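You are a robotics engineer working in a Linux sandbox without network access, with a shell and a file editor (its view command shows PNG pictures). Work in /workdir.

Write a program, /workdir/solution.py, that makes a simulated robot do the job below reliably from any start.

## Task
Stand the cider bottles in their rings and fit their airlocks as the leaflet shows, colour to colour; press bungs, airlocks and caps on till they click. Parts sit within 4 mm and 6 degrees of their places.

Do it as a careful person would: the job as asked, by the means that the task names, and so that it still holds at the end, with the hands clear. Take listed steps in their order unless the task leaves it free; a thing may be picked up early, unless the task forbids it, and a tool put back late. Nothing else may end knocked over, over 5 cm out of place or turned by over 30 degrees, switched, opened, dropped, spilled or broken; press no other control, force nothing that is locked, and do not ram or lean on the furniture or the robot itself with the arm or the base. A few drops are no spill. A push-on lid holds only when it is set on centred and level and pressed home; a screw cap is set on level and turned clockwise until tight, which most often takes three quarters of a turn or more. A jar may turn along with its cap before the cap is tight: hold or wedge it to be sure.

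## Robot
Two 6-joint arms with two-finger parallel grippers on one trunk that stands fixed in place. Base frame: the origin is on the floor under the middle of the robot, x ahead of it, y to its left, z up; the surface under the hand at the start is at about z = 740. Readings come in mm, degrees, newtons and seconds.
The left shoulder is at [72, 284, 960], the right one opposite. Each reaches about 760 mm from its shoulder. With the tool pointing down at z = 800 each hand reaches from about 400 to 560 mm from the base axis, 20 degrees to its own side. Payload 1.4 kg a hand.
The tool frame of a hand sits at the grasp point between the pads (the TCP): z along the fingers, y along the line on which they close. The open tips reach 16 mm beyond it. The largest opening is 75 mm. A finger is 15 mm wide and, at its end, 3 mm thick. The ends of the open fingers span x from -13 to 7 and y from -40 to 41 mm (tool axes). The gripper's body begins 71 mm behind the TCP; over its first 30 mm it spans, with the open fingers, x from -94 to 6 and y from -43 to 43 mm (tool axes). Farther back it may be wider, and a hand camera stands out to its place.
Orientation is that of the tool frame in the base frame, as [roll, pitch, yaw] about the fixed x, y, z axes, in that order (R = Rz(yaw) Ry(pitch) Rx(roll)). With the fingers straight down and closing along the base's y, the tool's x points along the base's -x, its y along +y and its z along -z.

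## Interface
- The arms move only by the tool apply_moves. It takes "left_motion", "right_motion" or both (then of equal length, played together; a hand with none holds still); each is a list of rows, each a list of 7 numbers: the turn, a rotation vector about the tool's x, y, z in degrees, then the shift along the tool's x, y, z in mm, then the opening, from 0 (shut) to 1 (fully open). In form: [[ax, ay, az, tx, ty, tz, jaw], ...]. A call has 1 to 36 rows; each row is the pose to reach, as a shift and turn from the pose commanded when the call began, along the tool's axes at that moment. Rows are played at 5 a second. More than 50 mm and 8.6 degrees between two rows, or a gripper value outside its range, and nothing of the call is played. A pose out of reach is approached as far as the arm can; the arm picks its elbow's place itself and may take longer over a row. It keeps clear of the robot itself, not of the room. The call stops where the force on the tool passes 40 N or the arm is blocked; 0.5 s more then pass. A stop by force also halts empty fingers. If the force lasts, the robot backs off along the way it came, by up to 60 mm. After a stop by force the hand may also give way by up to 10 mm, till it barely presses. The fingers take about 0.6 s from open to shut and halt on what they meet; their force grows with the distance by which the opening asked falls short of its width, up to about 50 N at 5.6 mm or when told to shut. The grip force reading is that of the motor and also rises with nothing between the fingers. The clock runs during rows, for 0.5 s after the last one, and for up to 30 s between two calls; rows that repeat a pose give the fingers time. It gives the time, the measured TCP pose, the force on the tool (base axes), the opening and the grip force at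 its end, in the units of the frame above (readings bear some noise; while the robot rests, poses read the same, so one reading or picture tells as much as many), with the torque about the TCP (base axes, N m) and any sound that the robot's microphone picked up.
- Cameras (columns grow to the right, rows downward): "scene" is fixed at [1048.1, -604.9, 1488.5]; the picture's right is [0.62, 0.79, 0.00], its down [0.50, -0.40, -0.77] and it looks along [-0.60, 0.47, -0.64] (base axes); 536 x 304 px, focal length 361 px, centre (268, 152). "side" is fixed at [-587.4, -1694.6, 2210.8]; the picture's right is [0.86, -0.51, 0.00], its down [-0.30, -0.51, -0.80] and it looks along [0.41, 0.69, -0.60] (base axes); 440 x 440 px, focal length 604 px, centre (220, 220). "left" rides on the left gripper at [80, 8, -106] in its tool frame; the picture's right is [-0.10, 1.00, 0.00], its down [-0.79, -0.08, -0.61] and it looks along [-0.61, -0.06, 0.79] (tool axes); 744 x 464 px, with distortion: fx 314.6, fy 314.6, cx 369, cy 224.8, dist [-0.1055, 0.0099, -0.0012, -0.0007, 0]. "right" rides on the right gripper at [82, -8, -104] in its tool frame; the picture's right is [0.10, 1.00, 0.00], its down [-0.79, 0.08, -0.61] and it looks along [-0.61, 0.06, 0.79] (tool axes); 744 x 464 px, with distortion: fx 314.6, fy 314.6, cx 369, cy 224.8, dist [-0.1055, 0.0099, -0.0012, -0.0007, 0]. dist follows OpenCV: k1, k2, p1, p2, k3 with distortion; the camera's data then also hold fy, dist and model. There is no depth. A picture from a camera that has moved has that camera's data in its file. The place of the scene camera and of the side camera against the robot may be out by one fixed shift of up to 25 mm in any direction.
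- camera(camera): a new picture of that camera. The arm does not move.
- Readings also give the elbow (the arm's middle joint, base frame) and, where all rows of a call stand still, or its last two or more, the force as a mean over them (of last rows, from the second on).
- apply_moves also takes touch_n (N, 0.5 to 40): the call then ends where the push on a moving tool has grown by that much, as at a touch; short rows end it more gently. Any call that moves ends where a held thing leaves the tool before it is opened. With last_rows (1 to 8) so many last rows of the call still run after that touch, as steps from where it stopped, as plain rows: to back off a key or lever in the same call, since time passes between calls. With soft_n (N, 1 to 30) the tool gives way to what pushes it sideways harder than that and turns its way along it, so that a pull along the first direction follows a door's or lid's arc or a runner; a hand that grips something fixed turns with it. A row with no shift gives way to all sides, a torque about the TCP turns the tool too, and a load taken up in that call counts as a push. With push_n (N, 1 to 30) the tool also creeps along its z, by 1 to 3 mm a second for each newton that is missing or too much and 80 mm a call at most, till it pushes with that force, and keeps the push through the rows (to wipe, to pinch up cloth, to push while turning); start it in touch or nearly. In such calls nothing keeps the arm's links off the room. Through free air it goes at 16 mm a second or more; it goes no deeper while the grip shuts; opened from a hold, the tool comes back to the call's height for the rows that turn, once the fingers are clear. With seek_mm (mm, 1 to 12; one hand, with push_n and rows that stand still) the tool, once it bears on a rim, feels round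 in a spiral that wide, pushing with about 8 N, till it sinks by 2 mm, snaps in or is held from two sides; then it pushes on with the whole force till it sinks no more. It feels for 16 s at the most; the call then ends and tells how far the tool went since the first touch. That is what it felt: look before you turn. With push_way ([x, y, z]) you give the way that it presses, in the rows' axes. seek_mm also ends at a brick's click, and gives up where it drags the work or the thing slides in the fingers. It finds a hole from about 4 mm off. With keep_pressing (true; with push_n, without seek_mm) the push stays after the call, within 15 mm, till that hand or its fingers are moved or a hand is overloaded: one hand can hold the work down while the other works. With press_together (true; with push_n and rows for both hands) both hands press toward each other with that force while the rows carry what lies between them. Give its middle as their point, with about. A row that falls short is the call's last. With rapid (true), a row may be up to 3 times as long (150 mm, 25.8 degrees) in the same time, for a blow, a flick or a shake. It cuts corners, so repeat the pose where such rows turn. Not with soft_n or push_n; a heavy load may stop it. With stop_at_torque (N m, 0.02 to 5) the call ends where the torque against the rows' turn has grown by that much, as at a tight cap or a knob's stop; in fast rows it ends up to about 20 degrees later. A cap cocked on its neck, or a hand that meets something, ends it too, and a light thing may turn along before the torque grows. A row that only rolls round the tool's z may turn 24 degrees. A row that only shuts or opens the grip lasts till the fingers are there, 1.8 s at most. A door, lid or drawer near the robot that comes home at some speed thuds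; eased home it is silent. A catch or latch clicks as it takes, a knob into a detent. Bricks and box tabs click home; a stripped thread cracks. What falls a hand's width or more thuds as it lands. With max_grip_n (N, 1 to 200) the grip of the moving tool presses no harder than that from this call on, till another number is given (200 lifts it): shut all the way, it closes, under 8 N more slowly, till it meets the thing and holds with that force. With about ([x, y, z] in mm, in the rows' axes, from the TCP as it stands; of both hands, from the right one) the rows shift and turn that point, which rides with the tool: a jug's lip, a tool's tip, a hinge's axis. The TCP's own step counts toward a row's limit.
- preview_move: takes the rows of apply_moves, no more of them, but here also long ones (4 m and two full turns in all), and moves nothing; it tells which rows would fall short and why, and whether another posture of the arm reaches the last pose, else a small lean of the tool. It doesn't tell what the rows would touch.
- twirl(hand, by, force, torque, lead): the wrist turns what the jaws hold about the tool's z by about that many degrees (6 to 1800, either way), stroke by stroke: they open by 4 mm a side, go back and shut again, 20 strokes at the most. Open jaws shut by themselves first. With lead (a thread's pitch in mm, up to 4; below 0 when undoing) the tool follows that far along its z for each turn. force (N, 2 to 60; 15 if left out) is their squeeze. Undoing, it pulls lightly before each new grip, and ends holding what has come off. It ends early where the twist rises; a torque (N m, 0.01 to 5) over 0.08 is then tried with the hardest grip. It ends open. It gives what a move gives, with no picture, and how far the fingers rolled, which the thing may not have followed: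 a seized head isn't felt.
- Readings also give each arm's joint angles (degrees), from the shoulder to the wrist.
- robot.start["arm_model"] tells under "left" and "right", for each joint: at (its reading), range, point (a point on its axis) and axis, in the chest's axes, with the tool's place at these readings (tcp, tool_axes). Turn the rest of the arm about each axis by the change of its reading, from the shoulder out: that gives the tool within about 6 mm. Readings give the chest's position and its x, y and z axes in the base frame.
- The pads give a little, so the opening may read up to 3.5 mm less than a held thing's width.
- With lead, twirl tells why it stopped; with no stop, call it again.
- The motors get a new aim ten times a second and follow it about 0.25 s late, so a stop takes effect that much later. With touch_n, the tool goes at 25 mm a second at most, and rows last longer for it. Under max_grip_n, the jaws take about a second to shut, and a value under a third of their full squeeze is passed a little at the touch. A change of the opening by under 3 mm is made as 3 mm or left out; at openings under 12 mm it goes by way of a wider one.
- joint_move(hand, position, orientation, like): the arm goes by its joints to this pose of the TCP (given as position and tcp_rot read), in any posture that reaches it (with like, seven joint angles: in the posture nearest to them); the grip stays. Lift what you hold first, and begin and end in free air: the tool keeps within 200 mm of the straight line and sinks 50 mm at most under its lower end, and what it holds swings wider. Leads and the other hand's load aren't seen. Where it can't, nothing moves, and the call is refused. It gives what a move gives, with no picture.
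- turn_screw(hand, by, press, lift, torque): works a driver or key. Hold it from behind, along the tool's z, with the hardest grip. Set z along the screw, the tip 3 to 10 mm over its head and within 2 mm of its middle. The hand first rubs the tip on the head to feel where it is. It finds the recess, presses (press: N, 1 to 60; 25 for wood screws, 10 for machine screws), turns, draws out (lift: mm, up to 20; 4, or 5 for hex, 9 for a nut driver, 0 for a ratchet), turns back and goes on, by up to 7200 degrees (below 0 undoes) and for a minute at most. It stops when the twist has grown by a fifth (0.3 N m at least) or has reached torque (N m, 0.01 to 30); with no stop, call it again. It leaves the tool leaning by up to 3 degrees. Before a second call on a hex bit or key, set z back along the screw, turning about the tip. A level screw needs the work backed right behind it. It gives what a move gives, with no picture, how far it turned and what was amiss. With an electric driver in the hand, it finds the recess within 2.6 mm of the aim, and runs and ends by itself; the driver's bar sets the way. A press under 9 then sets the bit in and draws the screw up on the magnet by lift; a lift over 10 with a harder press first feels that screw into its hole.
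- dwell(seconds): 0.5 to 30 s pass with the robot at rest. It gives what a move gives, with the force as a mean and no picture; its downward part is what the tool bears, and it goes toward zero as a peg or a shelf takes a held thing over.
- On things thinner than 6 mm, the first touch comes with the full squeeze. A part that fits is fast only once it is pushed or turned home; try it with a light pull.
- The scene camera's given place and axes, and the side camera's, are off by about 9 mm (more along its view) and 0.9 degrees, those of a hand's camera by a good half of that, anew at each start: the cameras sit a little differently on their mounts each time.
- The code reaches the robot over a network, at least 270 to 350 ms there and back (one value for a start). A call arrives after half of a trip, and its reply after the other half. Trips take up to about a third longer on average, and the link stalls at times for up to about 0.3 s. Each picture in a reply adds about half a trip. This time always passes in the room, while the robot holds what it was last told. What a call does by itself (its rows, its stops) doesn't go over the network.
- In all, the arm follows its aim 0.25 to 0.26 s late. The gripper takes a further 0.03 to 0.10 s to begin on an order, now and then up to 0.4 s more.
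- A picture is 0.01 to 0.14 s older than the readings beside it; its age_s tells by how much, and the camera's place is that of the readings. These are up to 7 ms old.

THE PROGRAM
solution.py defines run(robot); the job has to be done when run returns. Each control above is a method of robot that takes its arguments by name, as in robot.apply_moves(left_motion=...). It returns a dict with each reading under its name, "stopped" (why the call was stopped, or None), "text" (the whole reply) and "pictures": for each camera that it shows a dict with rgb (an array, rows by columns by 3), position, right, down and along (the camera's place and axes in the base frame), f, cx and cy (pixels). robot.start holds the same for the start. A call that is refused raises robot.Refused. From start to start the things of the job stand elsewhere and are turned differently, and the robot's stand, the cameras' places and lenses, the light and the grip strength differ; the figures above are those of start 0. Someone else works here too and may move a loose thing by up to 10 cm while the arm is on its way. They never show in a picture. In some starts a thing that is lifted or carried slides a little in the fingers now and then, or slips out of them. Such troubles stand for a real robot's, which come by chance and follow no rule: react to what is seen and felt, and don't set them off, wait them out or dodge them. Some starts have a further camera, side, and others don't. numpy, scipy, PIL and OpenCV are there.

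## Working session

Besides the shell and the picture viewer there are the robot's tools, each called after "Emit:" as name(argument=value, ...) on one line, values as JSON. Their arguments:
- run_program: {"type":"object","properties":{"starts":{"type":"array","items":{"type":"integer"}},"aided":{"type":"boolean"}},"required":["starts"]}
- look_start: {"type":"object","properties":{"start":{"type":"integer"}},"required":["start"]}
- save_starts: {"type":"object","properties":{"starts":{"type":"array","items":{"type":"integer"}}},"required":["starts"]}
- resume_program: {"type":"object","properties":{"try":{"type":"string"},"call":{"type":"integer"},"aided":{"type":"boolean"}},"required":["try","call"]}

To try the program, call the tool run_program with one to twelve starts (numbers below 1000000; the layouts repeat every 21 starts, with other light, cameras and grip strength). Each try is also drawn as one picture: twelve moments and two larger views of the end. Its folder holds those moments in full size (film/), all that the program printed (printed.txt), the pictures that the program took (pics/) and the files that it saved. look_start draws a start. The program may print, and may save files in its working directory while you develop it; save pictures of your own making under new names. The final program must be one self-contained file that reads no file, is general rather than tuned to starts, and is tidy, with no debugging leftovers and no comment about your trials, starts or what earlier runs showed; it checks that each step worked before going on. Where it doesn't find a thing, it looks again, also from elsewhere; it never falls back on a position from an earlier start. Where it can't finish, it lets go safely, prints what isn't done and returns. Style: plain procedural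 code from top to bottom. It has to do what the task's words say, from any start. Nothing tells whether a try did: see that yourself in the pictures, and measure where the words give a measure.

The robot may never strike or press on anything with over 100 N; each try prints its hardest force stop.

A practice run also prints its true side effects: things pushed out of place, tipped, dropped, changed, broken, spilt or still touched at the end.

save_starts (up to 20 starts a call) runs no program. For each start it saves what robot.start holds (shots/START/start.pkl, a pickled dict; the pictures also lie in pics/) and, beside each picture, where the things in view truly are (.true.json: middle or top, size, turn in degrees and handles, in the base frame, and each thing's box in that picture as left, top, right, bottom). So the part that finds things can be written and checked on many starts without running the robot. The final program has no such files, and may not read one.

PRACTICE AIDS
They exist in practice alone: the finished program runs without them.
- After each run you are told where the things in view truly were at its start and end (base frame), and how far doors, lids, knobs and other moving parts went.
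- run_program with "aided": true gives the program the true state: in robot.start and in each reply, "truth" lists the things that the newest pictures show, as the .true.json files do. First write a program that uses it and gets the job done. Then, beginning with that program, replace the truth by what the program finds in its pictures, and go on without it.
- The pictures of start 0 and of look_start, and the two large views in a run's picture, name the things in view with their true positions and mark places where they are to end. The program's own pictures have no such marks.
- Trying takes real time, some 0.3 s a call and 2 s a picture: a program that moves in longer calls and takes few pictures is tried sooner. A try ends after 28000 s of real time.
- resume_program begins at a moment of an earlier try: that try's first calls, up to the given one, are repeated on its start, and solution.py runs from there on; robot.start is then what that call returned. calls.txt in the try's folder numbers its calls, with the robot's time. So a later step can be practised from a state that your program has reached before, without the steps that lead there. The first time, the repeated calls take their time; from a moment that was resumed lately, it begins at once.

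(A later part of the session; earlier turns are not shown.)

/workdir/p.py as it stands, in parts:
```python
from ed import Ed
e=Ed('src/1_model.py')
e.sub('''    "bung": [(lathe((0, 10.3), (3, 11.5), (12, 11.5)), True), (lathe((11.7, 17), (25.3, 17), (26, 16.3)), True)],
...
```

```bash
cd /workdir && cat src/1_model.py src/2_see.py
```

```text
"""Stand the cider bottles in their rings and fit bungs, airlocks, floats and caps to them.

The hand cameras match outlines of known shapes; one Kalman filter keeps the poses of all things
together with the errors of both arms and cameras.  Units: mm, degrees, newtons; base frame.
"""
import cv2
import numpy as np

X, Y, Z = np.eye(3)
TABLE = 740.0
TRAY = TABLE + 20
COLOURS = ("red", "green", "blue")
HUES = (None, *COLOURS, "yellow", "white")
STEPS = ("bottle", "bung", "airlock", "float", "cap")


class Record:
    """A plain bundle of named values."""

    def __init__(self, **values):
        vars(self).update(values)


class Setback(Exception):
    """A step did not work; the message says how."""


world = Record()


# ---------------------------------------------------------------- geometry

def turn(vector):
    """Rotation matrix of a rotation vector."""
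    return cv2.Rodrigues(np.radians(np.asarray(vector, float)))[0]


def angles(R):
    """Rotation vector of a rotation matrix."""
    return np.degrees(cv2.Rodrigues(np.ascontiguousarray(R))[0].ravel())


def norm(v):
    return np.sqrt((v * v).sum(-1))


def unit(v):
    return v / (norm(v)[..., None] + 1e-12)


def heading(v):
    return np.degrees(np.arctan2(v[..., 1], v[..., 0]))


def level(angle):
    """Horizontal unit vector(s) with this heading."""
    a = np.radians(angle)
    return np.stack([np.cos(a), np.sin(a), 0 * a], -1)


def wrap(angle):
    return (angle + 180) % 360 - 180


def between(a, b):
    return np.degrees(np.arccos(np.clip(unit(a) @ unit(b), -1, 1)))


def aligning(a, b):
    """The least rotation that takes direction a to direction b."""
    return turn(unit(np.cross(a, b)) * between(a, b))


def compose(a, b):
    """Pose b, given in the frame of pose a, in a's parent frame; a pose is (position, rotation)."""
    return a[0] + a[1] @ b[0], a[1] @ b[1]


def invert(a):
    return -a[1].T @ a[0], a[1].T


def aimed(azimuth, tilt, bank=0.0):
    """Tool rotation(s): the fingers lean from straight down towards the azimuth; the jaws' line rises by the bank."""
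    t, b = np.radians(tilt)[..., None], np.radians(bank)[..., None]
    ahead, left = level(azimuth), level(azimuth + 90)
    along = ahead * np.sin(t) + (left * np.sin(b) - Z * np.cos(b)) * np.cos(t)
    across = left * np.cos(b) + Z * np.sin(b) + 0 * t
    return np.stack([np.cross(across, along), across, along], -1)


def is_standing(pose):
    return abs(pose[1][2, 2]) > 0.75


def lying(yaw):
    """Rotation of a thing on its side whose foot points along this heading."""
    return turn(Z * yaw) @ turn(Y * -90)


# ---------------------------------------------------------------- arm

LINKS = np.array([[20, 0, 0], [0, 0, 264], [-60, 0, 245], [0, 0, 74], [0, 0, 0], [44, 0, 166.3]])
AXES = np.array([Z, Y, Y, Y, X, Z])
LIMITS = np.array([[-140, -85, 21, -85, -85, -115], [140, 115, 170, 85, 85, 115]])
MASSES = ((1.4, 1, 0.5), (1.0, 2, 0.5), (0.45, 2, 1), (0.4, 3, 1), (0.9, 5, 0.4))  # kg, link, share of it
COMPLIANCE = np.array([0.15, 0.15, 0.16, 3.8, 3.8, 3.8])  # degrees per N m

# An arm's errors: joint offsets, passing joint play, sag per N m, shift and turn of its foot and of
# its camera, and the bias of edges in its pictures (px).
OFFSET, PLAY, SAG, FOOT, MOUNT = (slice(k, k + 6) for k in range(0, 30, 6))
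BIAS, ERRORS = 30, 31
ERROR_MEAN = np.r_[0, 0.6, -1.3, 1.1, 0, 0, np.zeros(6), 0, 0.04, 0.06, 0.15, 0.4, 0,
                   0.5, 0.5, -5, -0.15, -0.85, 0, np.zeros(7)]
ERROR_SIGMA = np.r_[0.6, 0.7, 1.0, 2.8, 1.5, 2.5, 0.16, 0.1, 0.1, 0.15, 0.2, 0.2, 0, 0.04, 0.07, 0.25, 0.4, 0.1,
                    3, 3, 3.5, 0.3, 0.45, 0, 5.5, 5.5, 5.5, 0.4, 0.4, 0.4, 0.25]
HOME = np.array([0, 20, 80, 80, 0, 0.0])  # the posture round which the read position is about right


def chain(arm, q):
    """Joint origins (then the TCP), joint axes and the tool's rotation at joint angles q."""
    points, axes, R = [arm.base], [], np.eye(3)
    for angle, axis, link in zip(q, AXES, LINKS):
        axes.append(R @ axis)
        R = R @ turn(axis * angle)
        points.append(points[-1] + R @ link)
    return np.array(points), np.array(axes), R


def forward(arm, q):
    points, _, R = chain(arm, q)
    return points[-1], R


def inverse(arm, p, R):
    """Joint angles for tool pose(s); out of reach, the elbow's angle falls below its limit."""
    wrist = p - R @ LINKS[5] - arm.base
    yaw = heading(wrist)
    ahead, left = (np.einsum("...i,...ij->...j", level(yaw + a), R) for a in (0, 90))
    bend = np.arcsin(np.clip(-left[..., 2], -1, 1))
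    pitch = np.arctan2(ahead[..., 2], R[..., 2, 2]) % (2 * np.pi)
    roll = np.arctan2(left[..., 0], left[..., 1])
    out = norm(wrist[..., :2]) - LINKS[0, 0] - LINKS[3, 2] * np.sin(pitch)
    up = wrist[..., 2] - LINKS[3, 2] * np.cos(pitch)
    upper, fore = norm(LINKS[1]), norm(LINKS[2])
    fold = np.arccos(np.clip((out ** 2 + up ** 2 - upper ** 2 - fore ** 2) / (2 * upper * fore), -1, 1))
    shoulder = np.arctan2(out, up) - np.arctan2(fore * np.sin(fold), upper + fore * np.cos(fold))
    elbow = fold - np.arctan2(LINKS[2, 0], LINKS[2, 2])
    return np.degrees(np.stack([np.radians(yaw), shoulder, elbow, pitch - shoulder - elbow, bend, roll], -1))


def jacobian(arm, q, point):
    """Shift of a point on the tool (mm) and its turn (degrees) for each degree of each joint."""
    points, axes, _ = chain(arm, q)
    return np.hstack([np.radians(np.cross(axes, point - points[:6])), axes]).T


def weight_torques(arm, q):
    points, axes, _ = chain(arm, q)
    torques = np.zeros(6)
    for mass, link, share in MASSES:
        centre = points[link] + share * (points[link + 1] - points[link])
        lever = centre - points[:link + 1]
        torques[:link + 1] += mass * 0.00981 * (lever[:, 0] * axes[:link + 1, 1] - lever[:, 1] * axes[:link + 1, 0])
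    return torques


def joint_error(arm, q):
    """How far the joints truly stand from their readings q."""
    return arm.errors[OFFSET] + arm.errors[PLAY] + arm.errors[SAG] * weight_torques(arm, q)


def true_pose(arm, q):
    return compose(foot_error(arm), forward(arm, q + joint_error(arm, q)))


def foot_error(arm):
    R = turn(arm.errors[FOOT][3:])
    return arm.base + arm.errors[FOOT][:3] - R @ arm.base, R


# ---------------------------------------------------------------- shapes

def lathe(*profile):
    """Corner points of a convex piece with these (height, radius) rings."""
    return np.concatenate([r * level(np.arange(0, 360, 10.0)) + h * Z for h, r in profile])


def block(xs, ys, zs):
    return np.array([[x, y, z] for x in xs for y in ys for z in zs], float)


# Convex pieces from the foot up, each with whether it bears the thing's colour.
PIECES = {
    "ring": [(lathe((0, 37.5), (20, 37.5)), True)],
    "bottle": [(lathe((0, 31), (25, 33)), False), (lathe((25, 33.1), (85, 33.1)), True),
               (lathe((85, 33.1), (100, 33), (122, 16)), False), (lathe((122, 16), (145, 17)), False)],
    "bung": [(lathe((0, 10.3), (3, 11.5), (12, 11.5)), True), (lathe((11.7, 17), (25.3, 17), (26, 16.3)), True)],
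    "airlock": [(lathe((0, 3), (3, 4.5), (15, 4.5)), True), (lathe((15, 8.5), (29, 8.5)), True),
                (lathe((29, 12), (33, 17), (46, 17), (82, 16.8)), True)],
    "float": [(lathe((0, 11), (42, 11), (44, 9.5)), True)],
    "cap": [(lathe((0, 20), (12.5, 20), (14, 18.5)), True)],
    "rack": [(block((-90, 90), (-30, 30), (0, 29.9)), False), (block((-90, 90), (-30, 30), (30,)), True)],
}
# Cylinders (radius, from, to) that enclose each round thing.
CYLINDERS = {
    "ring": [(37.5, 0, 20)], "bottle": [(33, 0, 108), (25, 108, 118), (17, 118, 145)],
    "bung": [(11.5, 0, 12), (17, 12, 26)], "airlock": [(4.5, 0, 15), (8.5, 15, 29), (17, 29, 82)],
    "float": [(11, 0, 44)], "cap": [(20, 0, 14)],
}
LENGTH = {kind: pieces[-1][2] for kind, pieces in CYLINDERS.items()}
RADIUS = {kind: max(piece[0] for piece in pieces) for kind, pieces in CYLINDERS.items()}
SEAT = {"bottle": 0, "bung": 133, "airlock": 143, "float": 177, "cap": 216}  # height of each foot in a stack

# One finger in the tool frame, y from its pad: the outline near its tip, and its whole body.
FINGER_EDGE = np.array([[-25.9, 0, -10], [-6.15, 0, 14.8], [5.8, -0.2, 14], [5.8, 2.5, 14],
                        [5.8, 7.25, -12.7], [5.8, 16.55, -35]])
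FINGER_BODY = np.vstack([FINGER_EDGE, block((6, -58), (0, 24), (-52, -70))])
PALM = block((6, -96), (-46, 46), (-68, -100))


def finger(points, width, side):
    return (points + Y * width / 2) * [1, side, 1]


# ---------------------------------------------------------------- the filter

def new_world(robot):
    """Set up both arms and all things of the job, none of them found yet."""
    world.robot, world.clicks, world.leaflet = robot, 0, None
    world.arms = [Record(name=name, base=np.array([60, side * 300, 960.0]), side=side, slot=k * ERRORS,
                         errors=ERROR_MEAN.copy(), last_q=None, trim=np.zeros(6), jaw=1.0, load=None, burden=0.0,
                         parked=False)
                  for k, (name, side) in enumerate((("left", 1), ("right", -1)))]
    names = [(kind, colour) for kind in ("ring", "bottle", "bung", "cap", "airlock") for colour in COLOURS]
    names += [("rack", "yellow")] + [("float", "white")] * 3
    world.things = [Record(kind=kind, colour=colour, slot=2 * ERRORS + 6 * k, pose=None, holder=None, squash=0.0,
                           stack=[kind], seat=None, fitted=False, failures=0, laid_ready=False, seen=False,
                           last_seen=np.array([450, 0, TABLE]), safe_at=0 * X)
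                    for k, (kind, colour) in enumerate(names)]
    world.cov = np.zeros((2 * ERRORS + 6 * len(names),) * 2)
    take_readings(robot.start)
    for arm in world.arms:
        root = np.eye(ERRORS)
        root[FOOT, OFFSET][:3] = -jacobian(arm, HOME, forward(arm, HOME)[0])[:3]
        own = slice(arm.slot, arm.slot + ERRORS)
        world.cov[own, own] = root * ERROR_SIGMA ** 2 @ root.T
        arm.command = read_joints(arm)
        arm.mount = compose(invert(arm.reading), given_pose(robot.start["pictures"][arm.name]))


def the(kind, colour):
    return next(t for t in world.things if t.kind == kind and t.colour == colour)


def slots(thing):
    return slice(thing.slot, thing.slot + 6)


def assume(thing, pose, sigma, holder=None):
    """Forget what was known of a thing's pose and start from this one."""
    thing.pose, thing.holder = pose, holder
    world.cov[slots(thing), :] = world.cov[:, slots(thing)] = 0
    loosen(thing, sigma)


def loosen(thing, sigma):
    """Allow that a thing has shifted and turned: about the TCP if held, about its middle if it lies."""
    root = np.eye(6)
    if thing.holder or not is_standing(thing.pose):
        root[:3, 3:] = np.radians(np.cross(np.eye(3), thing.pose[0] - (0 if thing.holder else middle_of(thing))).T)
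    world.cov[slots(thing), slots(thing)] += root * np.square(sigma, dtype=float) @ root.T


def let_play(arm, q):
    """Joint play is forgotten as the joints travel."""
    if arm.last_q is not None:
        keep = np.exp(-np.abs(q - arm.last_q).max() / 25 - 0.1)
        play = np.arange(ERRORS)[PLAY] + arm.slot
        arm.errors[PLAY] *= keep
        world.cov[play, :] *= keep
        world.cov[:, play] *= keep
        world.cov[play, play] += (1 - keep ** 2) * ERROR_SIGMA[PLAY] ** 2
    arm.last_q = q


def sensitivity(view, thing, pose):
    """How the thing's pose against the camera, and the edge bias, depend on the filter's state."""
    A = np.zeros((11, len(world.cov)))
    own = A[:, view.arm.slot:view.arm.slot + ERRORS]
    R = view.tool[1]
    own[:3, MOUNT] = np.hstack([-R, -np.radians(np.cross(R.T, pose[0] - view.camera[0]).T)])
    own[3:6, MOUNT] = np.hstack([0 * R, -R])
    own[6, BIAS] = 1
    if thing.holder:
        A[:6, slots(thing)] = np.kron(np.eye(2), R)
    else:
        own[:6, OFFSET] = own[:6, PLAY] = -jacobian(view.arm, view.q, pose[0])
        own[:6, SAG] = own[:6, OFFSET] * weight_torques(view.arm, view.q)
        own[:6, FOOT] = -np.eye(6)
        own[:3, FOOT][:, 3:] = -np.radians(np.cross(np.eye(3), pose[0] - view.arm.base).T)
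        A[:6, slots(thing)] = np.eye(6)
    return A


def correct(step):
    for arm in world.arms:
        arm.errors += step[arm.slot:arm.slot + ERRORS]
    for thing in world.things:
        if thing.pose:
            thing.pose = moved(thing.pose, step[slots(thing)])


def moved(pose, twist):
    return pose[0] + twist[:3], turn(twist[3:6]) @ pose[1]


def absorb(view, match):
    """Take a match into the filter."""
    gain = world.cov @ match.A.T
    correct(gain @ match.pull)
    world.cov -= gain @ match.weight @ gain.T
    world.cov = (world.cov + world.cov.T) / 2
    place_camera(view)


# ---------------------------------------------------------------- pictures

def take_readings(reply):
    for arm in world.arms:
        roll, pitch, yaw = reply[arm.name + "_tcp_rot"]
        arm.reading = np.array(reply[arm.name + "_position"], float), turn(Z * yaw) @ turn(Y * pitch) @ turn(X * roll)
        arm.width = reply[arm.name + "_gripper_width"]


def read_joints(arm):
    return inverse(arm, *arm.reading)


def given_pose(picture):
    u, _, vt = np.linalg.svd(np.array([picture["right"], picture["down"], picture["along"]], float).T)
    return np.array(picture["position"], float), u @ vt


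def make_view(arm, picture):
    """A picture with its camera and its colour fields; the camera's given place renews the arm's reading."""
    arm.reading = compose(given_pose(picture), invert(arm.mount))
    view = Record(arm=arm, lens=picture, q=read_joints(arm), width=arm.width)
    view.rgb = cv2.GaussianBlur(picture["rgb"].astype(np.float32), (0, 0), 0.6)
    r, g, b = cv2.split(cv2.GaussianBlur(view.rgb, (0, 0), 0.6))
    scale = np.maximum(np.maximum(r, g), b) + 20
    tints = {"red": r - g - 1.2 * np.maximum(g - b, 0), "green": g - np.maximum(r, b),
             "blue": b - np.maximum(r, 0.5 * (r + g)), "yellow": g - b - np.maximum(r - g, 0)}
    view.tints = {colour: tint / scale for colour, tint in tints.items()}
    for tint in view.tints.values():
        tint -= np.median(tint[:200:4, ::4])
    view.tints["dark"] = -np.log(scale) / 3
    place_camera(view)
    return view


def place_camera(view):
    view.tool = true_pose(view.arm, view.q)
    view.camera = compose(view.tool, moved(view.arm.mount, view.arm.errors[MOUNT]))


def project(view, points):
    local = (points - view.camera[0]) @ view.camera[1]
    depth = np.maximum(local[..., 2], 1)
    x, y = local[..., 0] / depth, local[..., 1] / depth
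    k1, k2, p1, p2, k3 = view.lens["dist"]
    r2 = np.minimum(x * x + y * y, 4)
    gain = 1 + r2 * (k1 + r2 * (k2 + r2 * k3))
    u = x * gain + 2 * p1 * x * y + p2 * (r2 + 2 * x * x)
    v = y * gain + 2 * p2 * x * y + p1 * (r2 + 2 * y * y)
    return np.stack([view.lens["f"] * u + view.lens["cx"], view.lens["fy"] * v + view.lens["cy"]], -1)


def cast(view, pixels, height):
    """The points at this height that these pixels show."""
    lens = view.lens
    K = np.array([[lens["f"], 0, lens["cx"]], [0, lens["fy"], lens["cy"]], [0, 0, 1]])
    flat = cv2.undistortPoints(np.reshape(pixels, (-1, 1, 2)).astype(float), K, np.array(lens["dist"], float))[:, 0]
    rays = np.c_[flat, np.ones(len(flat))] @ view.camera[1].T
    return view.camera[0] + rays * ((height - view.camera[0][2]) / np.minimum(rays[:, 2:], -1e-3))


def sample(image, pixels):
    grid = pixels.reshape(len(pixels), -1, 2).astype(np.float32)
    values = cv2.remap(image, grid, None, cv2.INTER_LINEAR, borderMode=cv2.BORDER_REPLICATE)
    return values.reshape(pixels.shape[:-1] + image.shape[2:])


def lookup(mask, pixels):
    u, v = np.rint(pixels).astype(int).T
    return mask[np.clip(v, 0, mask.shape[0] - 1), np.clip(u, 0, mask.shape[1] - 1)]


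def in_front(view, points):
    return ((points - view.camera[0]) @ view.camera[1][:, 2]).min() > 10


def rim(view, points):
    """Points every few pixels round a convex piece's silhouette, and the way the silhouette runs."""
    local = (points - view.camera[0]) @ view.camera[1]
    flat = (local[:, :2] / np.maximum(local[:, 2:], 10) * view.lens["f"]).astype(np.float32)
    corners = cv2.convexHull(flat, returnPoints=False).ravel()
    corners = np.r_[corners, corners[0]]
    lengths = norm(np.diff(flat[corners], axis=0)) + 1e-6
    marks = np.r_[0, np.cumsum(lengths)]
    at = np.linspace(0, marks[-1], int(np.clip(marks[-1] / 3, 12, 90)), endpoint=False) + 1e-7
    k = np.searchsorted(marks, at) - 1
    runs = np.diff(points[corners], axis=0)[k]
    return points[corners][k] + runs * ((at - marks[k]) / lengths[k])[:, None], unit(runs)


def paint(mask, view, points, value):
    cv2.fillPoly(mask, [np.clip(project(view, points) * 8, -3e4, 3e4).astype(np.int32)], value, shift=3)


def pose_in(view, thing):
    return compose(view.tool, thing.pose) if thing.holder else thing.pose


def pieces_of(thing, pose):
    """The convex pieces of a thing and of what is fitted to it; a held one is squashed between the jaws."""
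    parts = [(kind, SEAT[kind] if k else 0) for k, kind in enumerate(thing.stack) if k == 0 or kind != "float"]
    R = pose[1] @ (np.eye(3) - thing.squash * np.outer(*thing.pose[1][[1, 1]])) if thing.holder else pose[1]
    return [(pose[0] + (points + Z * height) @ R.T, coloured)
            for kind, height in parts for points, coloured in PIECES[kind]]


def paint_thing(mask, view, thing):
    for points, _ in pieces_of(thing, pose_in(view, thing)):
        paint(mask, view, rim(view, points)[0], 1)


def mark_hidden(view):
    """Note what the palm hides, what the whole hand hides, and the foremost thing and colour at each pixel."""
    mask = np.ones(view.rgb.shape[:2], np.uint8)
    mask[1:-1, 1:-1] = 0
    grow = np.ones((9, 9), np.uint8)
    paint(mask, view, rim(view, view.tool[0] + PALM @ view.tool[1].T)[0], 1)
    view.behind_palm = cv2.dilate(mask, grow)
    for side in (1, -1):
        paint(mask, view, rim(view, view.tool[0] + finger(FINGER_BODY, view.width, side) @ view.tool[1].T)[0], 1)
    if view.arm.load:
        paint_thing(mask, view, view.arm.load)
    view.behind_hand = cv2.dilate(mask, grow)
    view.nearest, view.owner, view.hue = np.full(mask.shape, 1e6, np.float32), np.zeros_like(mask), np.zeros_like(mask)
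    pieces = [(1e6 if thing.kind == "ring" else norm(points.mean(0) - view.camera[0]), points, coloured, thing)
              for thing in world.things if thing.pose and not thing.holder
              for points, coloured in pieces_of(thing, thing.pose)]
    for distance, points, coloured, thing in sorted(pieces, key=lambda piece: -piece[0]):
        if in_front(view, points):
            points = rim(view, points)[0]
            paint(view.nearest, view, points, distance)
            paint(view.owner, view, points, thing.slot)
            paint(view.hue, view, points, coloured * HUES.index(thing.colour))


def normals_at(view, points, runs):
    pixels = project(view, points)
    tangents = unit(project(view, points + 0.05 * runs) - pixels)
    return pixels, np.c_[tangents[:, 1], -tangents[:, 0]]


def outline(view, thing, pose):
    """The visible border of a thing's colour: points, pixels, outward normals, share in view, and a mask."""
    if thing.kind == "fingers":
        at = np.r_[np.linspace(0.2, 0.9, 8), 1.4, 1.6, 2.5, 2.5, np.linspace(3.15, 3.85, 8), np.linspace(4.2, 4.8, 6)]
        k = at.astype(int)
        runs = np.diff(FINGER_EDGE, axis=0)[k]
        edge = FINGER_EDGE[k] + runs * (at - k)[:, None]
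        points = pose[0] + np.vstack([finger(edge, view.width, side) for side in (1, -1)]) @ pose[1].T
        runs = np.vstack([runs, runs * [-1, 1, -1]]) @ pose[1].T
        return Record(points=points, share=1.0, **dict(zip(("pixels", "normals"), normals_at(view, points, runs))))
    pieces = sorted(pieces_of(thing, pose), key=lambda piece: -norm(piece[0].mean(0) - view.camera[0]))
    ids, rims = np.zeros(view.rgb.shape[:2], np.uint8), []
    for k, (points, coloured) in enumerate(pieces, 1):
        points, runs = rim(view, points)
        paint(ids, view, points, k)
        rims.append((points, runs, np.full(len(points), k)))
    points, runs, own = map(np.concatenate, zip(*rims))
    pixels, normals = normals_at(view, points, runs)
    coloured = np.array([False] + [piece[1] for piece in pieces])
    inside, outside = lookup(ids, pixels - 1.5 * normals), lookup(ids, pixels + 2 * normals)
    border = (inside == own) & (outside < own) & (coloured[own] != coloured[outside])
    shown = border & (lookup(view.behind_palm if thing.holder else view.behind_hand, pixels) == 0)
    covered = lookup(view.nearest, pixels) < norm(points - view.camera[0]) + 3
    shown &= ~covered | (lookup(view.owner, pixels) == thing.slot)
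    normals[~coloured[own]] *= -1
    beside = pixels + 2.5 * normals
    shown &= (lookup(view.hue, beside) != HUES.index(thing.colour)) | (lookup(view.owner, beside) == thing.slot)
    return Record(points=points[shown], pixels=pixels[shown], normals=normals[shown],
                  share=shown.sum() / max(border.sum(), len(own) * 0.25), ids=ids, coloured=coloured)


def contrast(view, colour, inner, outer):
    """0 to 1: how much these pairs of pixels look like the inside and the outside of a thing."""
    if colour == "white":
        a, b = sample(view.rgb, inner), sample(view.rgb, outer)
        pale = np.clip((a.min(-1) / (a.max(-1) + 1) - 0.5) * 10, 0, 1)
        return pale * np.clip((norm(a - b) / (norm(b) + 60) - 0.015) / 0.06, 0, 1)
    a, b = sample(view.tints[colour], inner), sample(view.tints[colour], outer)
    step = (a - b) / (0.15 + 0.3 * np.maximum(b, 0))
    return np.clip(step * (2 if colour == "yellow" else 1), 0, 1)


def best_shift(view, colour, line, reach):
    """The shift of an outline, within so many pixels, that lays it best on edges of this colour."""
    steps = np.linspace(-reach, reach, 2 * int(min(reach / 1.5, 20) + 1) + 1)
    shifts = np.stack(np.meshgrid(steps, steps), -1).reshape(-1, 2)
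    every = len(line.pixels) // 50 + 1
    pixels, normals = line.pixels[::every] + shifts[:, None], line.normals[::every] * max(2, reach / 15)
    scores = contrast(view, colour, pixels - normals, pixels + normals).mean(1) - 0.03 * norm(shifts) / reach
    return shifts[scores.argmax()], scores.max()


def edge_offsets(view, colour, line, span):
    """For each outline point, how far along its normal the edge lies, and whether there is one."""
    at = np.arange(-span - 2, span + 2.01, 0.5)
    pixels = line.pixels[:, None] + at[:, None] * line.normals[:, None]
    rgb = sample(view.rgb, pixels)
    gate = contrast(view, colour, pixels[:, :-8], pixels[:, 8:])
    strength = gate * norm(rgb[:, 2:-6] - rgb[:, 6:-2]) / (1 + (at[4:-4] / span) ** 2)
    k, rows = strength.argmax(1), np.arange(len(rgb))
    window = rgb[rows[:, None], k[:, None] + np.arange(9)]
    slope = np.maximum((np.diff(window, axis=1) * (window[:, -1] - window[:, 0])[:, None]).sum(-1), 0) ** 2 + 1e-6
    offsets = at[k + 4] + (slope * np.arange(-1.75, 2, 0.5)).sum(1) / slope.sum(1)
    return offsets, (gate[rows, k] > 0.45) & (np.abs(offsets) < span)


def fit(view, thing, reach=None):
    """Fit a thing's outline to the picture, starting from and held by what the filter knows.

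    The unknowns are its shift and turn, the edge bias, this outline's own shift and bias, and its squash.
    """
    start = pose_in(view, thing)
    line = outline(view, thing, start)
    if len(line.points) < 10 or line.share < 0.25:
        return None
    A = sensitivity(view, thing, start)
    scale = view.lens["f"] / norm(line.points.mean(0) - view.camera[0])
    give = 0.3 * thing.squash if thing.holder else 0
    prior = A @ world.cov @ A.T + np.diag(np.r_[np.zeros(7), 0.25, 0.25, 0.2 + 0.12 * scale, give] ** 2)
    bias, jaws = view.arm.errors[BIAS], view.tool[1][:, 1]
    twist, pose = np.zeros(11), start
    for span in (None, 4, 2.5, 2):
        slope = np.stack([((project(view, line.points + 0.05 * axis) - line.pixels) * line.normals).sum(1) / 0.05
                          for axis in (X, Y, Z)], 1)
        ones, spokes = np.ones(len(slope)), line.points - pose[0]
        J = np.c_[slope, np.radians(np.cross(spokes, slope)), ones, line.normals, ones, (spokes @ jaws) * (slope @ jaws)]
        if span is None:
            reach = reach or np.clip(3.5 * np.sqrt(np.percentile(((J @ prior) * J).sum(1), 80)), 3, 70)
            shift, quality = best_shift(view, thing.colour, line, reach)
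            if quality < 0.3:
                return None
            misses, weights = line.normals @ shift, ones / 4
        else:
            offsets, found = edge_offsets(view, thing.colour, line, span + (span == 4) * min(reach / 8, 3))
            misses = offsets - bias - J[:, 6:] @ twist[6:]
            weights = found / 0.25 * min(1, 60 / len(ones))
        target, trust = misses + J @ twist, weights
        for _ in range(4):
            info = J.T @ (J * trust[:, None])
            ease = np.linalg.inv(np.eye(11) + info @ prior)
            pull = ease @ (J.T @ (trust * target))
            misses = target - J @ prior @ pull
            trust = weights / (1 + (misses / ((span or 4) * 0.3)) ** 2)
        twist = prior @ pull
        pose = moved(start, twist)
        if span != 2:
            line = outline(view, thing, pose)
            if len(line.points) < 10:
                return None
    good = found & (np.abs(misses) < 0.7 + 0.2 * scale)
    return Record(score=good.mean(), count=good.sum(), surprise=np.sqrt(max(pull @ twist, 0)), pose=pose, line=line,
                  A=A, pull=pull, weight=ease @ info, misses=misses, found=found)


def looks_right(view, thing, match):
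    """Whether a fitted outline is filled as this kind of thing would be."""
    line, (p, R) = match.line, match.pose
    free = (view.behind_palm if thing.holder else view.behind_hand) == 0
    free &= (view.nearest > norm(p - view.camera[0])) | (view.owner == thing.slot)
    if thing.colour != "white":
        tint = view.tints[thing.colour]
        floor, least, most = {"ring": (0.25, 0.15, 0.92), "bottle": (0.08, 0.55, 1)}.get(thing.kind, (0.08, 0.7, 1))
        inside = tint[line.coloured[line.ids] & free]
        if not len(inside) or not least <= (inside > floor).mean() <= most:
            return False
    if thing.kind in ("bung", "cap") and R[:, 2] @ unit(view.camera[0] - p) > 0.4:
        top = p + R[:, 2] * LENGTH[thing.kind]
        pixels = project(view, top + np.vstack([0 * X, lathe((0, 11.5))]) @ R.T)
        light = sample(view.rgb, pixels).sum(1)
        return not lookup(free, pixels)[0] or (light[0] < 0.82 * np.median(light[1:])) == (thing.kind == "bung")
    return True


def calibrate_on_fingers(arm, views):
    """Find where the camera sits on the hand from the outline of the open fingers."""
    picture = dict(views[-1].lens, rgb=np.mean([view.lens["rgb"] for view in views], axis=0))
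    view = make_view(Record(**vars(arm)), picture)
    view.width = np.mean([view.width for view in views])
    fingers = Record(kind="fingers", colour="dark", pose=(0 * X, np.eye(3)), holder=arm, squash=0.0,
                     slot=len(world.cov) - 6)
    for _ in range(2):
        match = fit(view, fingers, 45)
        if match:
            absorb(view, match)
```

```bash
cd /workdir && cp -r src src_pre_p && sed -i "s#Ed('src/#Ed('#" p.py && python p.py && cat src/3_find.py
```

```text
# ---------------------------------------------------------------- finding things

# For each kind: the height of the middle of its colour, and the least area of it (mm2) worth a try.
PATCH = {"ring": (15, 1500), "bottle": (50, 900), "bung": (18, 450), "cap": (10, 550), "airlock": (17, 600),
         "float": (30, 150), "rack": (25, 4000)}
SURE = 0.8  # more support than a single picture can give


def in_workspace(point):
    """Whether a thing of the job may be at this point: within reach, near the others, and before the leaflet."""
    if world.table is not None and norm((world.table - point)[:, :2]).min() > 150:
        return False
    if world.leaflet:
        (centre, R), half = world.leaflet
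        depth, across, _ = (point - centre) @ R
        if depth > -half[0] and abs(across) < half[1] * 1.3:
            return False
    reach = min(norm((point - arm.base)[:2]) for arm in world.arms)
    return reach < 790 and (point[0] > 130 or abs(point[1]) > 450)


def paleness(view):
    """How much bluer than its surroundings each pixel is: white things stand out from wood."""
    if "white" not in view.tints:
        blue = view.rgb[..., 2]
        view.tints["white"] = blue / (cv2.medianBlur(blue.astype(np.uint8), 61) + 8.0) - 1
    return view.tints["white"]


def seeds(view, thing, explained):
    """Middles of the patches of a thing's colour that no known thing explains."""
    tint, least = (paleness(view), 0.04) if thing.colour == "white" else (view.tints[thing.colour], 0.17)
    mask = (tint > least * (0.5 if thing.colour == "yellow" else 1)) & (explained == 0) & (view.behind_hand == 0)
    mask = cv2.morphologyEx(mask.astype(np.uint8), cv2.MORPH_OPEN, np.ones((2, 2) if thing.kind == "ring" else (3, 3)))
    height, area = PATCH[thing.kind]
    height += TRAY if thing.kind == "ring" else TABLE
    found = []
    for contour in cv2.findContours(mask, cv2.RETR_EXTERNAL, cv2.CHAIN_APPROX_NONE)[0]:
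        if len(contour) < 12:
            continue
        corner = contour[:, 0].min(0) - 1
        patch = np.zeros(contour[:, 0].max(0)[::-1] - corner[::-1] + 2, np.uint8)
        cv2.fillPoly(patch, [contour - corner], 1)
        middle = np.argwhere(patch).mean(0)[::-1] + corner
        centre, *beside = cast(view, middle + np.array([[0, 0], [1, 0], [0, 1]]), height)
        scale = view.lens["f"] / norm(centre - view.camera[0])
        size = patch.sum() / scale ** 2
        smallest = area * (0.25 if thing.kind in ("bung", "cap") else 0.7)
        if size < smallest or (thing.colour == "white" and size > 4000) or not in_workspace(centre):
            continue
        found.append(centre)
        if size > 3 * area and thing.kind in ("bung", "cap", "airlock", "float"):
            depth = cv2.distanceTransform(patch, cv2.DIST_L2, 3)
            for _ in range(4):
                _, deepest, _, at = cv2.minMaxLoc(depth)
                point = cast(view, at + corner, height)[0]
                if deepest > 0.4 * RADIUS[thing.kind] * scale and norm(point - centre) > 14:
                    found.append(point)
                cv2.circle(depth, at, int(28 * scale), 0, -1)
    return found


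def resting_poses(thing, seed):
    """Poses, with their spread, in which a thing may rest round this point; once work has begun it may have fallen."""
    kind, ground = thing.kind, np.r_[seed[:2], TRAY if thing.kind == "ring" else TABLE]
    if kind == "rack":
        return [(resting(kind, ground, yaw, 0), [200, 200, 0.5, 0.2, 0.2, 30]) for yaw in range(0, 180, 12)]
    standing = [(resting(kind, ground, 0, lean), [200, 200, 0.4, 0.3, 0.3, 0]) for lean in (0, 180)]
    lying = [(resting(kind, ground + level(yaw) * 11 * (kind == "airlock"), yaw, 90), [200, 200, 3, 6, 6, 30])
             for yaw in range(0, 360, 24)]
    if kind == "airlock":
        return lying + standing[1:] * (world.table is not None)
    return standing + lying if kind in ("bung", "float") and world.table is not None else standing[:1]


def is_clear(thing, pose):
    """No other loose thing is known to be at this very place."""
    return all(other is thing or not other.pose or other.holder or other.kind == "ring"
               or norm(middle_of(other) - middle_of(thing, pose)) > (32 if other.kind == "bottle" else 16)
               for other in world.things)


def middle_of(thing, pose=None):
    p, R = pose or thing.pose
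    return p + R[:, 2] * LENGTH.get(thing.kind, 30) / 2


def on_axis(thing, height):
    return thing.pose[0] + thing.pose[1][:, 2] * height


def remember():
    return world.cov.copy(), [arm.errors.copy() for arm in world.arms], [thing.pose for thing in world.things]


def restore(memory):
    world.cov = memory[0].copy()
    for arm, errors in zip(world.arms, memory[1]):
        arm.errors = errors.copy()
    for thing, pose in zip(world.things, memory[2]):
        thing.pose = pose


def candidates(view, thing, near=None):
    """Poses in which a thing would explain an unexplained patch of its colour, the best first."""
    explained = np.zeros_like(view.behind_hand)
    for other in world.things:
        if other.pose and other is not thing and not other.holder:
            paint_thing(explained, view, other)
    tries, found, memory = [], [], remember()
    for seed in seeds(view, thing, cv2.dilate(explained, np.ones((3, 3)))):
        if near is None or norm((seed - near)[:2]) < 150:
            reach = 20 * view.lens["f"] / norm(seed - view.camera[0])
            lines = [(outline(view, thing, pose), pose, sigma) for pose, sigma in resting_poses(thing, seed)]
            ranked = [(best_shift(view, thing.colour, line, reach)[1], pose, sigma, reach)
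                      for line, pose, sigma in lines if line.share > 0.35 and len(line.points) >= 10]
            tries += sorted(ranked, key=lambda t: -t[0])[:5]
    for _, pose, sigma, reach in sorted(tries, key=lambda t: -t[0])[:10]:
        assume(thing, pose, sigma)
        match = fit(view, thing, reach)
        if (match and match.score > 0.65 and match.line.share > 0.35 and match.surprise < 4
                and is_clear(thing, match.pose) and looks_right(view, thing, match)):
            found.append((match, pose, sigma))
        restore(memory)
    return sorted(found, key=lambda f: -f[0].score * f[0].line.share - 0.05 * f[1][1][2, 2])


def track(view, thing):
    """Match a known thing where it is expected."""
    match = fit(view, thing)
    if match and match.score > 0.5 and match.count >= 10 and match.surprise < 4.5 and (
            thing.holder or len(thing.stack) > 1 or looks_right(view, thing, match)):
        absorb(view, match)
        return match


def study(view):
    """Update all things that a picture shows, and note their matches."""
    let_play(view.arm, view.q)
    place_camera(view)
    mark_hidden(view)
    for thing in world.things:
        thing.seen = track(view, thing) if thing.pose and thing.holder in (None, view.arm) else None


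def support(thing, views):
    """How strongly these pictures speak for the thing's pose (above 0) or against it."""
    total = 0.0
    for view in views:
        place_camera(view)
        share = outline(view, thing, thing.pose).share
        if share > 0.3:
            match = track(view, thing)
            total += share * ((match.score ** 2 if match else 0) - 0.3)
    return total


def locate(thing, views, near=None, least=0.2):
    """Find a thing afresh: of all poses that some picture suggests, take the one that most pictures bear out."""
    thing.pose = thing.holder = None
    for view in views:
        place_camera(view)
        mark_hidden(view)
    memory, tried, best = remember(), [], (least, None, None)
    for view in views:
        place_camera(view)
        for match, pose, sigma in candidates(view, thing, near):
            if all(norm(match.pose[0] - p) > 5 for p in tried):
                tried.append(match.pose[0])
                assume(thing, pose, sigma)
                absorb(view, match)
                total = match.line.share * (match.score ** 2 - 0.3)
                total += support(thing, [other for other in views if other is not view])
                best = max(best, (total * (1 + 0.1 * pose[1][2, 2]), remember(), match), key=lambda b: b[0])
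                restore(memory)
                place_camera(view)
        if best[0] > 4:
            break
    restore(best[1] or memory)
    thing.ends_known = thing.kind != "float" or world.table is None
    return best[2]


def refit(view, thing, poses, sigma, least):
    """Fit a thing from each of these poses and keep the best match, if its score is good enough."""
    memory, best = remember(), (least, None, None)
    for pose in poses:
        assume(thing, pose, sigma, thing.holder)
        match = fit(view, thing)
        if match and match.score > best[0] and match.surprise < 4 and looks_right(view, thing, match):
            absorb(view, match)
            best = match.score, remember(), match
        restore(memory)
        place_camera(view)
    restore(best[1] or memory)
    place_camera(view)
    return best[2]


def swung(pose, pivot, lean):
    """A pose turned by this rotation vector about a point."""
    return pivot + turn(lean) @ (pose[0] - pivot), turn(lean) @ pose[1]


def find_askew(view, thing):
    """Find a part that has come to sit askew on its stack."""
    pivot = on_axis(thing, min(LENGTH[thing.kind] / 2, 13))
    leans = [0 * X, *(22 * level(np.arange(0, 360, 60.0)))]
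    return refit(view, thing, [moved(swung(thing.pose, pivot, lean), np.r_[4 * Z, 0 * X]) for lean in leans],
                 [5, 5, 4, 10, 10, 0], 0.7)


def find_slid(view, thing):
    """Find a held part that has slid or swung in the fingers."""
    poses = [moved(swung(thing.pose, HOLD[thing.kind][1] * Z, Y * lean), np.r_[thing.pose[1][:, 2] * slide, 0 * X])
             for lean, slide in ((0, 0), (-15, 0), (15, 0), (-30, 0), (30, 0), (0, -9), (0, 9))]
    return refit(view, thing, poses, [4, 1, 4, 3, 8, 3], thing.seen.score + 0.12 if thing.seen else 0.6)


def shows_float(view, bottle):
    """Whether the white top of a float shows in a stack's cup."""
    top = on_axis(bottle, SEAT["float"] + LENGTH["float"])
    away = unit((top - view.camera[0]) * [1, 1, 0])
    rgb = sample(view.rgb, project(view, top + 4 * away + lathe((0, 2), (0, 4))))
    return (rgb.min(1) / (rgb.max(1) + 1) > 0.72).mean() > 0.5


def find_leaflet(views):
    """The standing leaflet as a leaning box (pose, half sizes), from its bottom edge; None if no picture shows it."""
    edges = []
    for view in views:
        place_camera(view)
        pale = (paleness(view) > 0.07) & (view.behind_hand == 0) & (view.owner == 0)
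        pale = cv2.morphologyEx(pale.astype(np.uint8), cv2.MORPH_OPEN, np.ones((2, 2)))
        for contour in cv2.findContours(pale, cv2.RETR_EXTERNAL, cv2.CHAIN_APPROX_SIMPLE)[0]:
            corners = cast(view, cv2.approxPolyDP(cv2.convexHull(contour), 4, True), TABLE)
            for a, b in zip(corners, np.roll(corners, 1, 0)):
                middle, back = (a + b) / 2, unit(np.cross(Z, b - a))
                back *= np.sign(back @ middle)
                faces_robot = back @ unit(middle * [1, 1, 0]) > 0.8 and 550 < norm(middle[:2]) < 950
                if 150 < norm(a - b) < 460 and faces_robot and ((corners - middle) @ back).max() > 100:
                    edges.append((a, b, back))
    if not edges:
        return None
    ends = np.array([edge[:2] for edge in edges])
    on_line = [np.abs((ends - a) @ back).max(1) < 10 for a, _, back in edges]
    best = int(np.argmax([norm(ends[on, 0] - ends[on, 1]).sum() for on in on_line]))
    R = turn(Z * heading(edges[best][2])) @ turn(Y * 18)
    across = (ends[on_line[best]] - edges[best][0]) @ R[:, 1]
    centre = edges[best][0] + R @ [50, (across.min() + across.max()) / 2, 140]
    return (centre, R), np.array([50, max(np.ptp(across) / 2, 210), 160])


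def map_table(views):
    """Calibrate both arms on their survey pictures and find all things in them."""
    for arm in world.arms:
        calibrate_on_fingers(arm, [view for view in views if view.arm is arm])
    blank = world.cov.copy()
    plain = [thing for thing in world.things if thing.kind in ("bung", "cap")]
    for view in views:
        study(view)
        for thing in plain:
            for match, pose, sigma in [] if thing.pose else candidates(view, thing)[:1]:
                if match.score > 0.85 and match.line.share > 0.9:
                    assume(thing, pose, sigma)
                    absorb(view, match)
    for thing in world.things:
        if thing.pose is None or support(thing, views) < 1:
            locate(thing, views, least=SURE)
    world.cov = blank
    for thing in world.things:
        if thing.pose:
            assume(thing, thing.pose, np.minimum(resting_poses(thing, X)[0][1], 4))
    for view in views:
        study(view)
    world.leaflet = find_leaflet(views)
```

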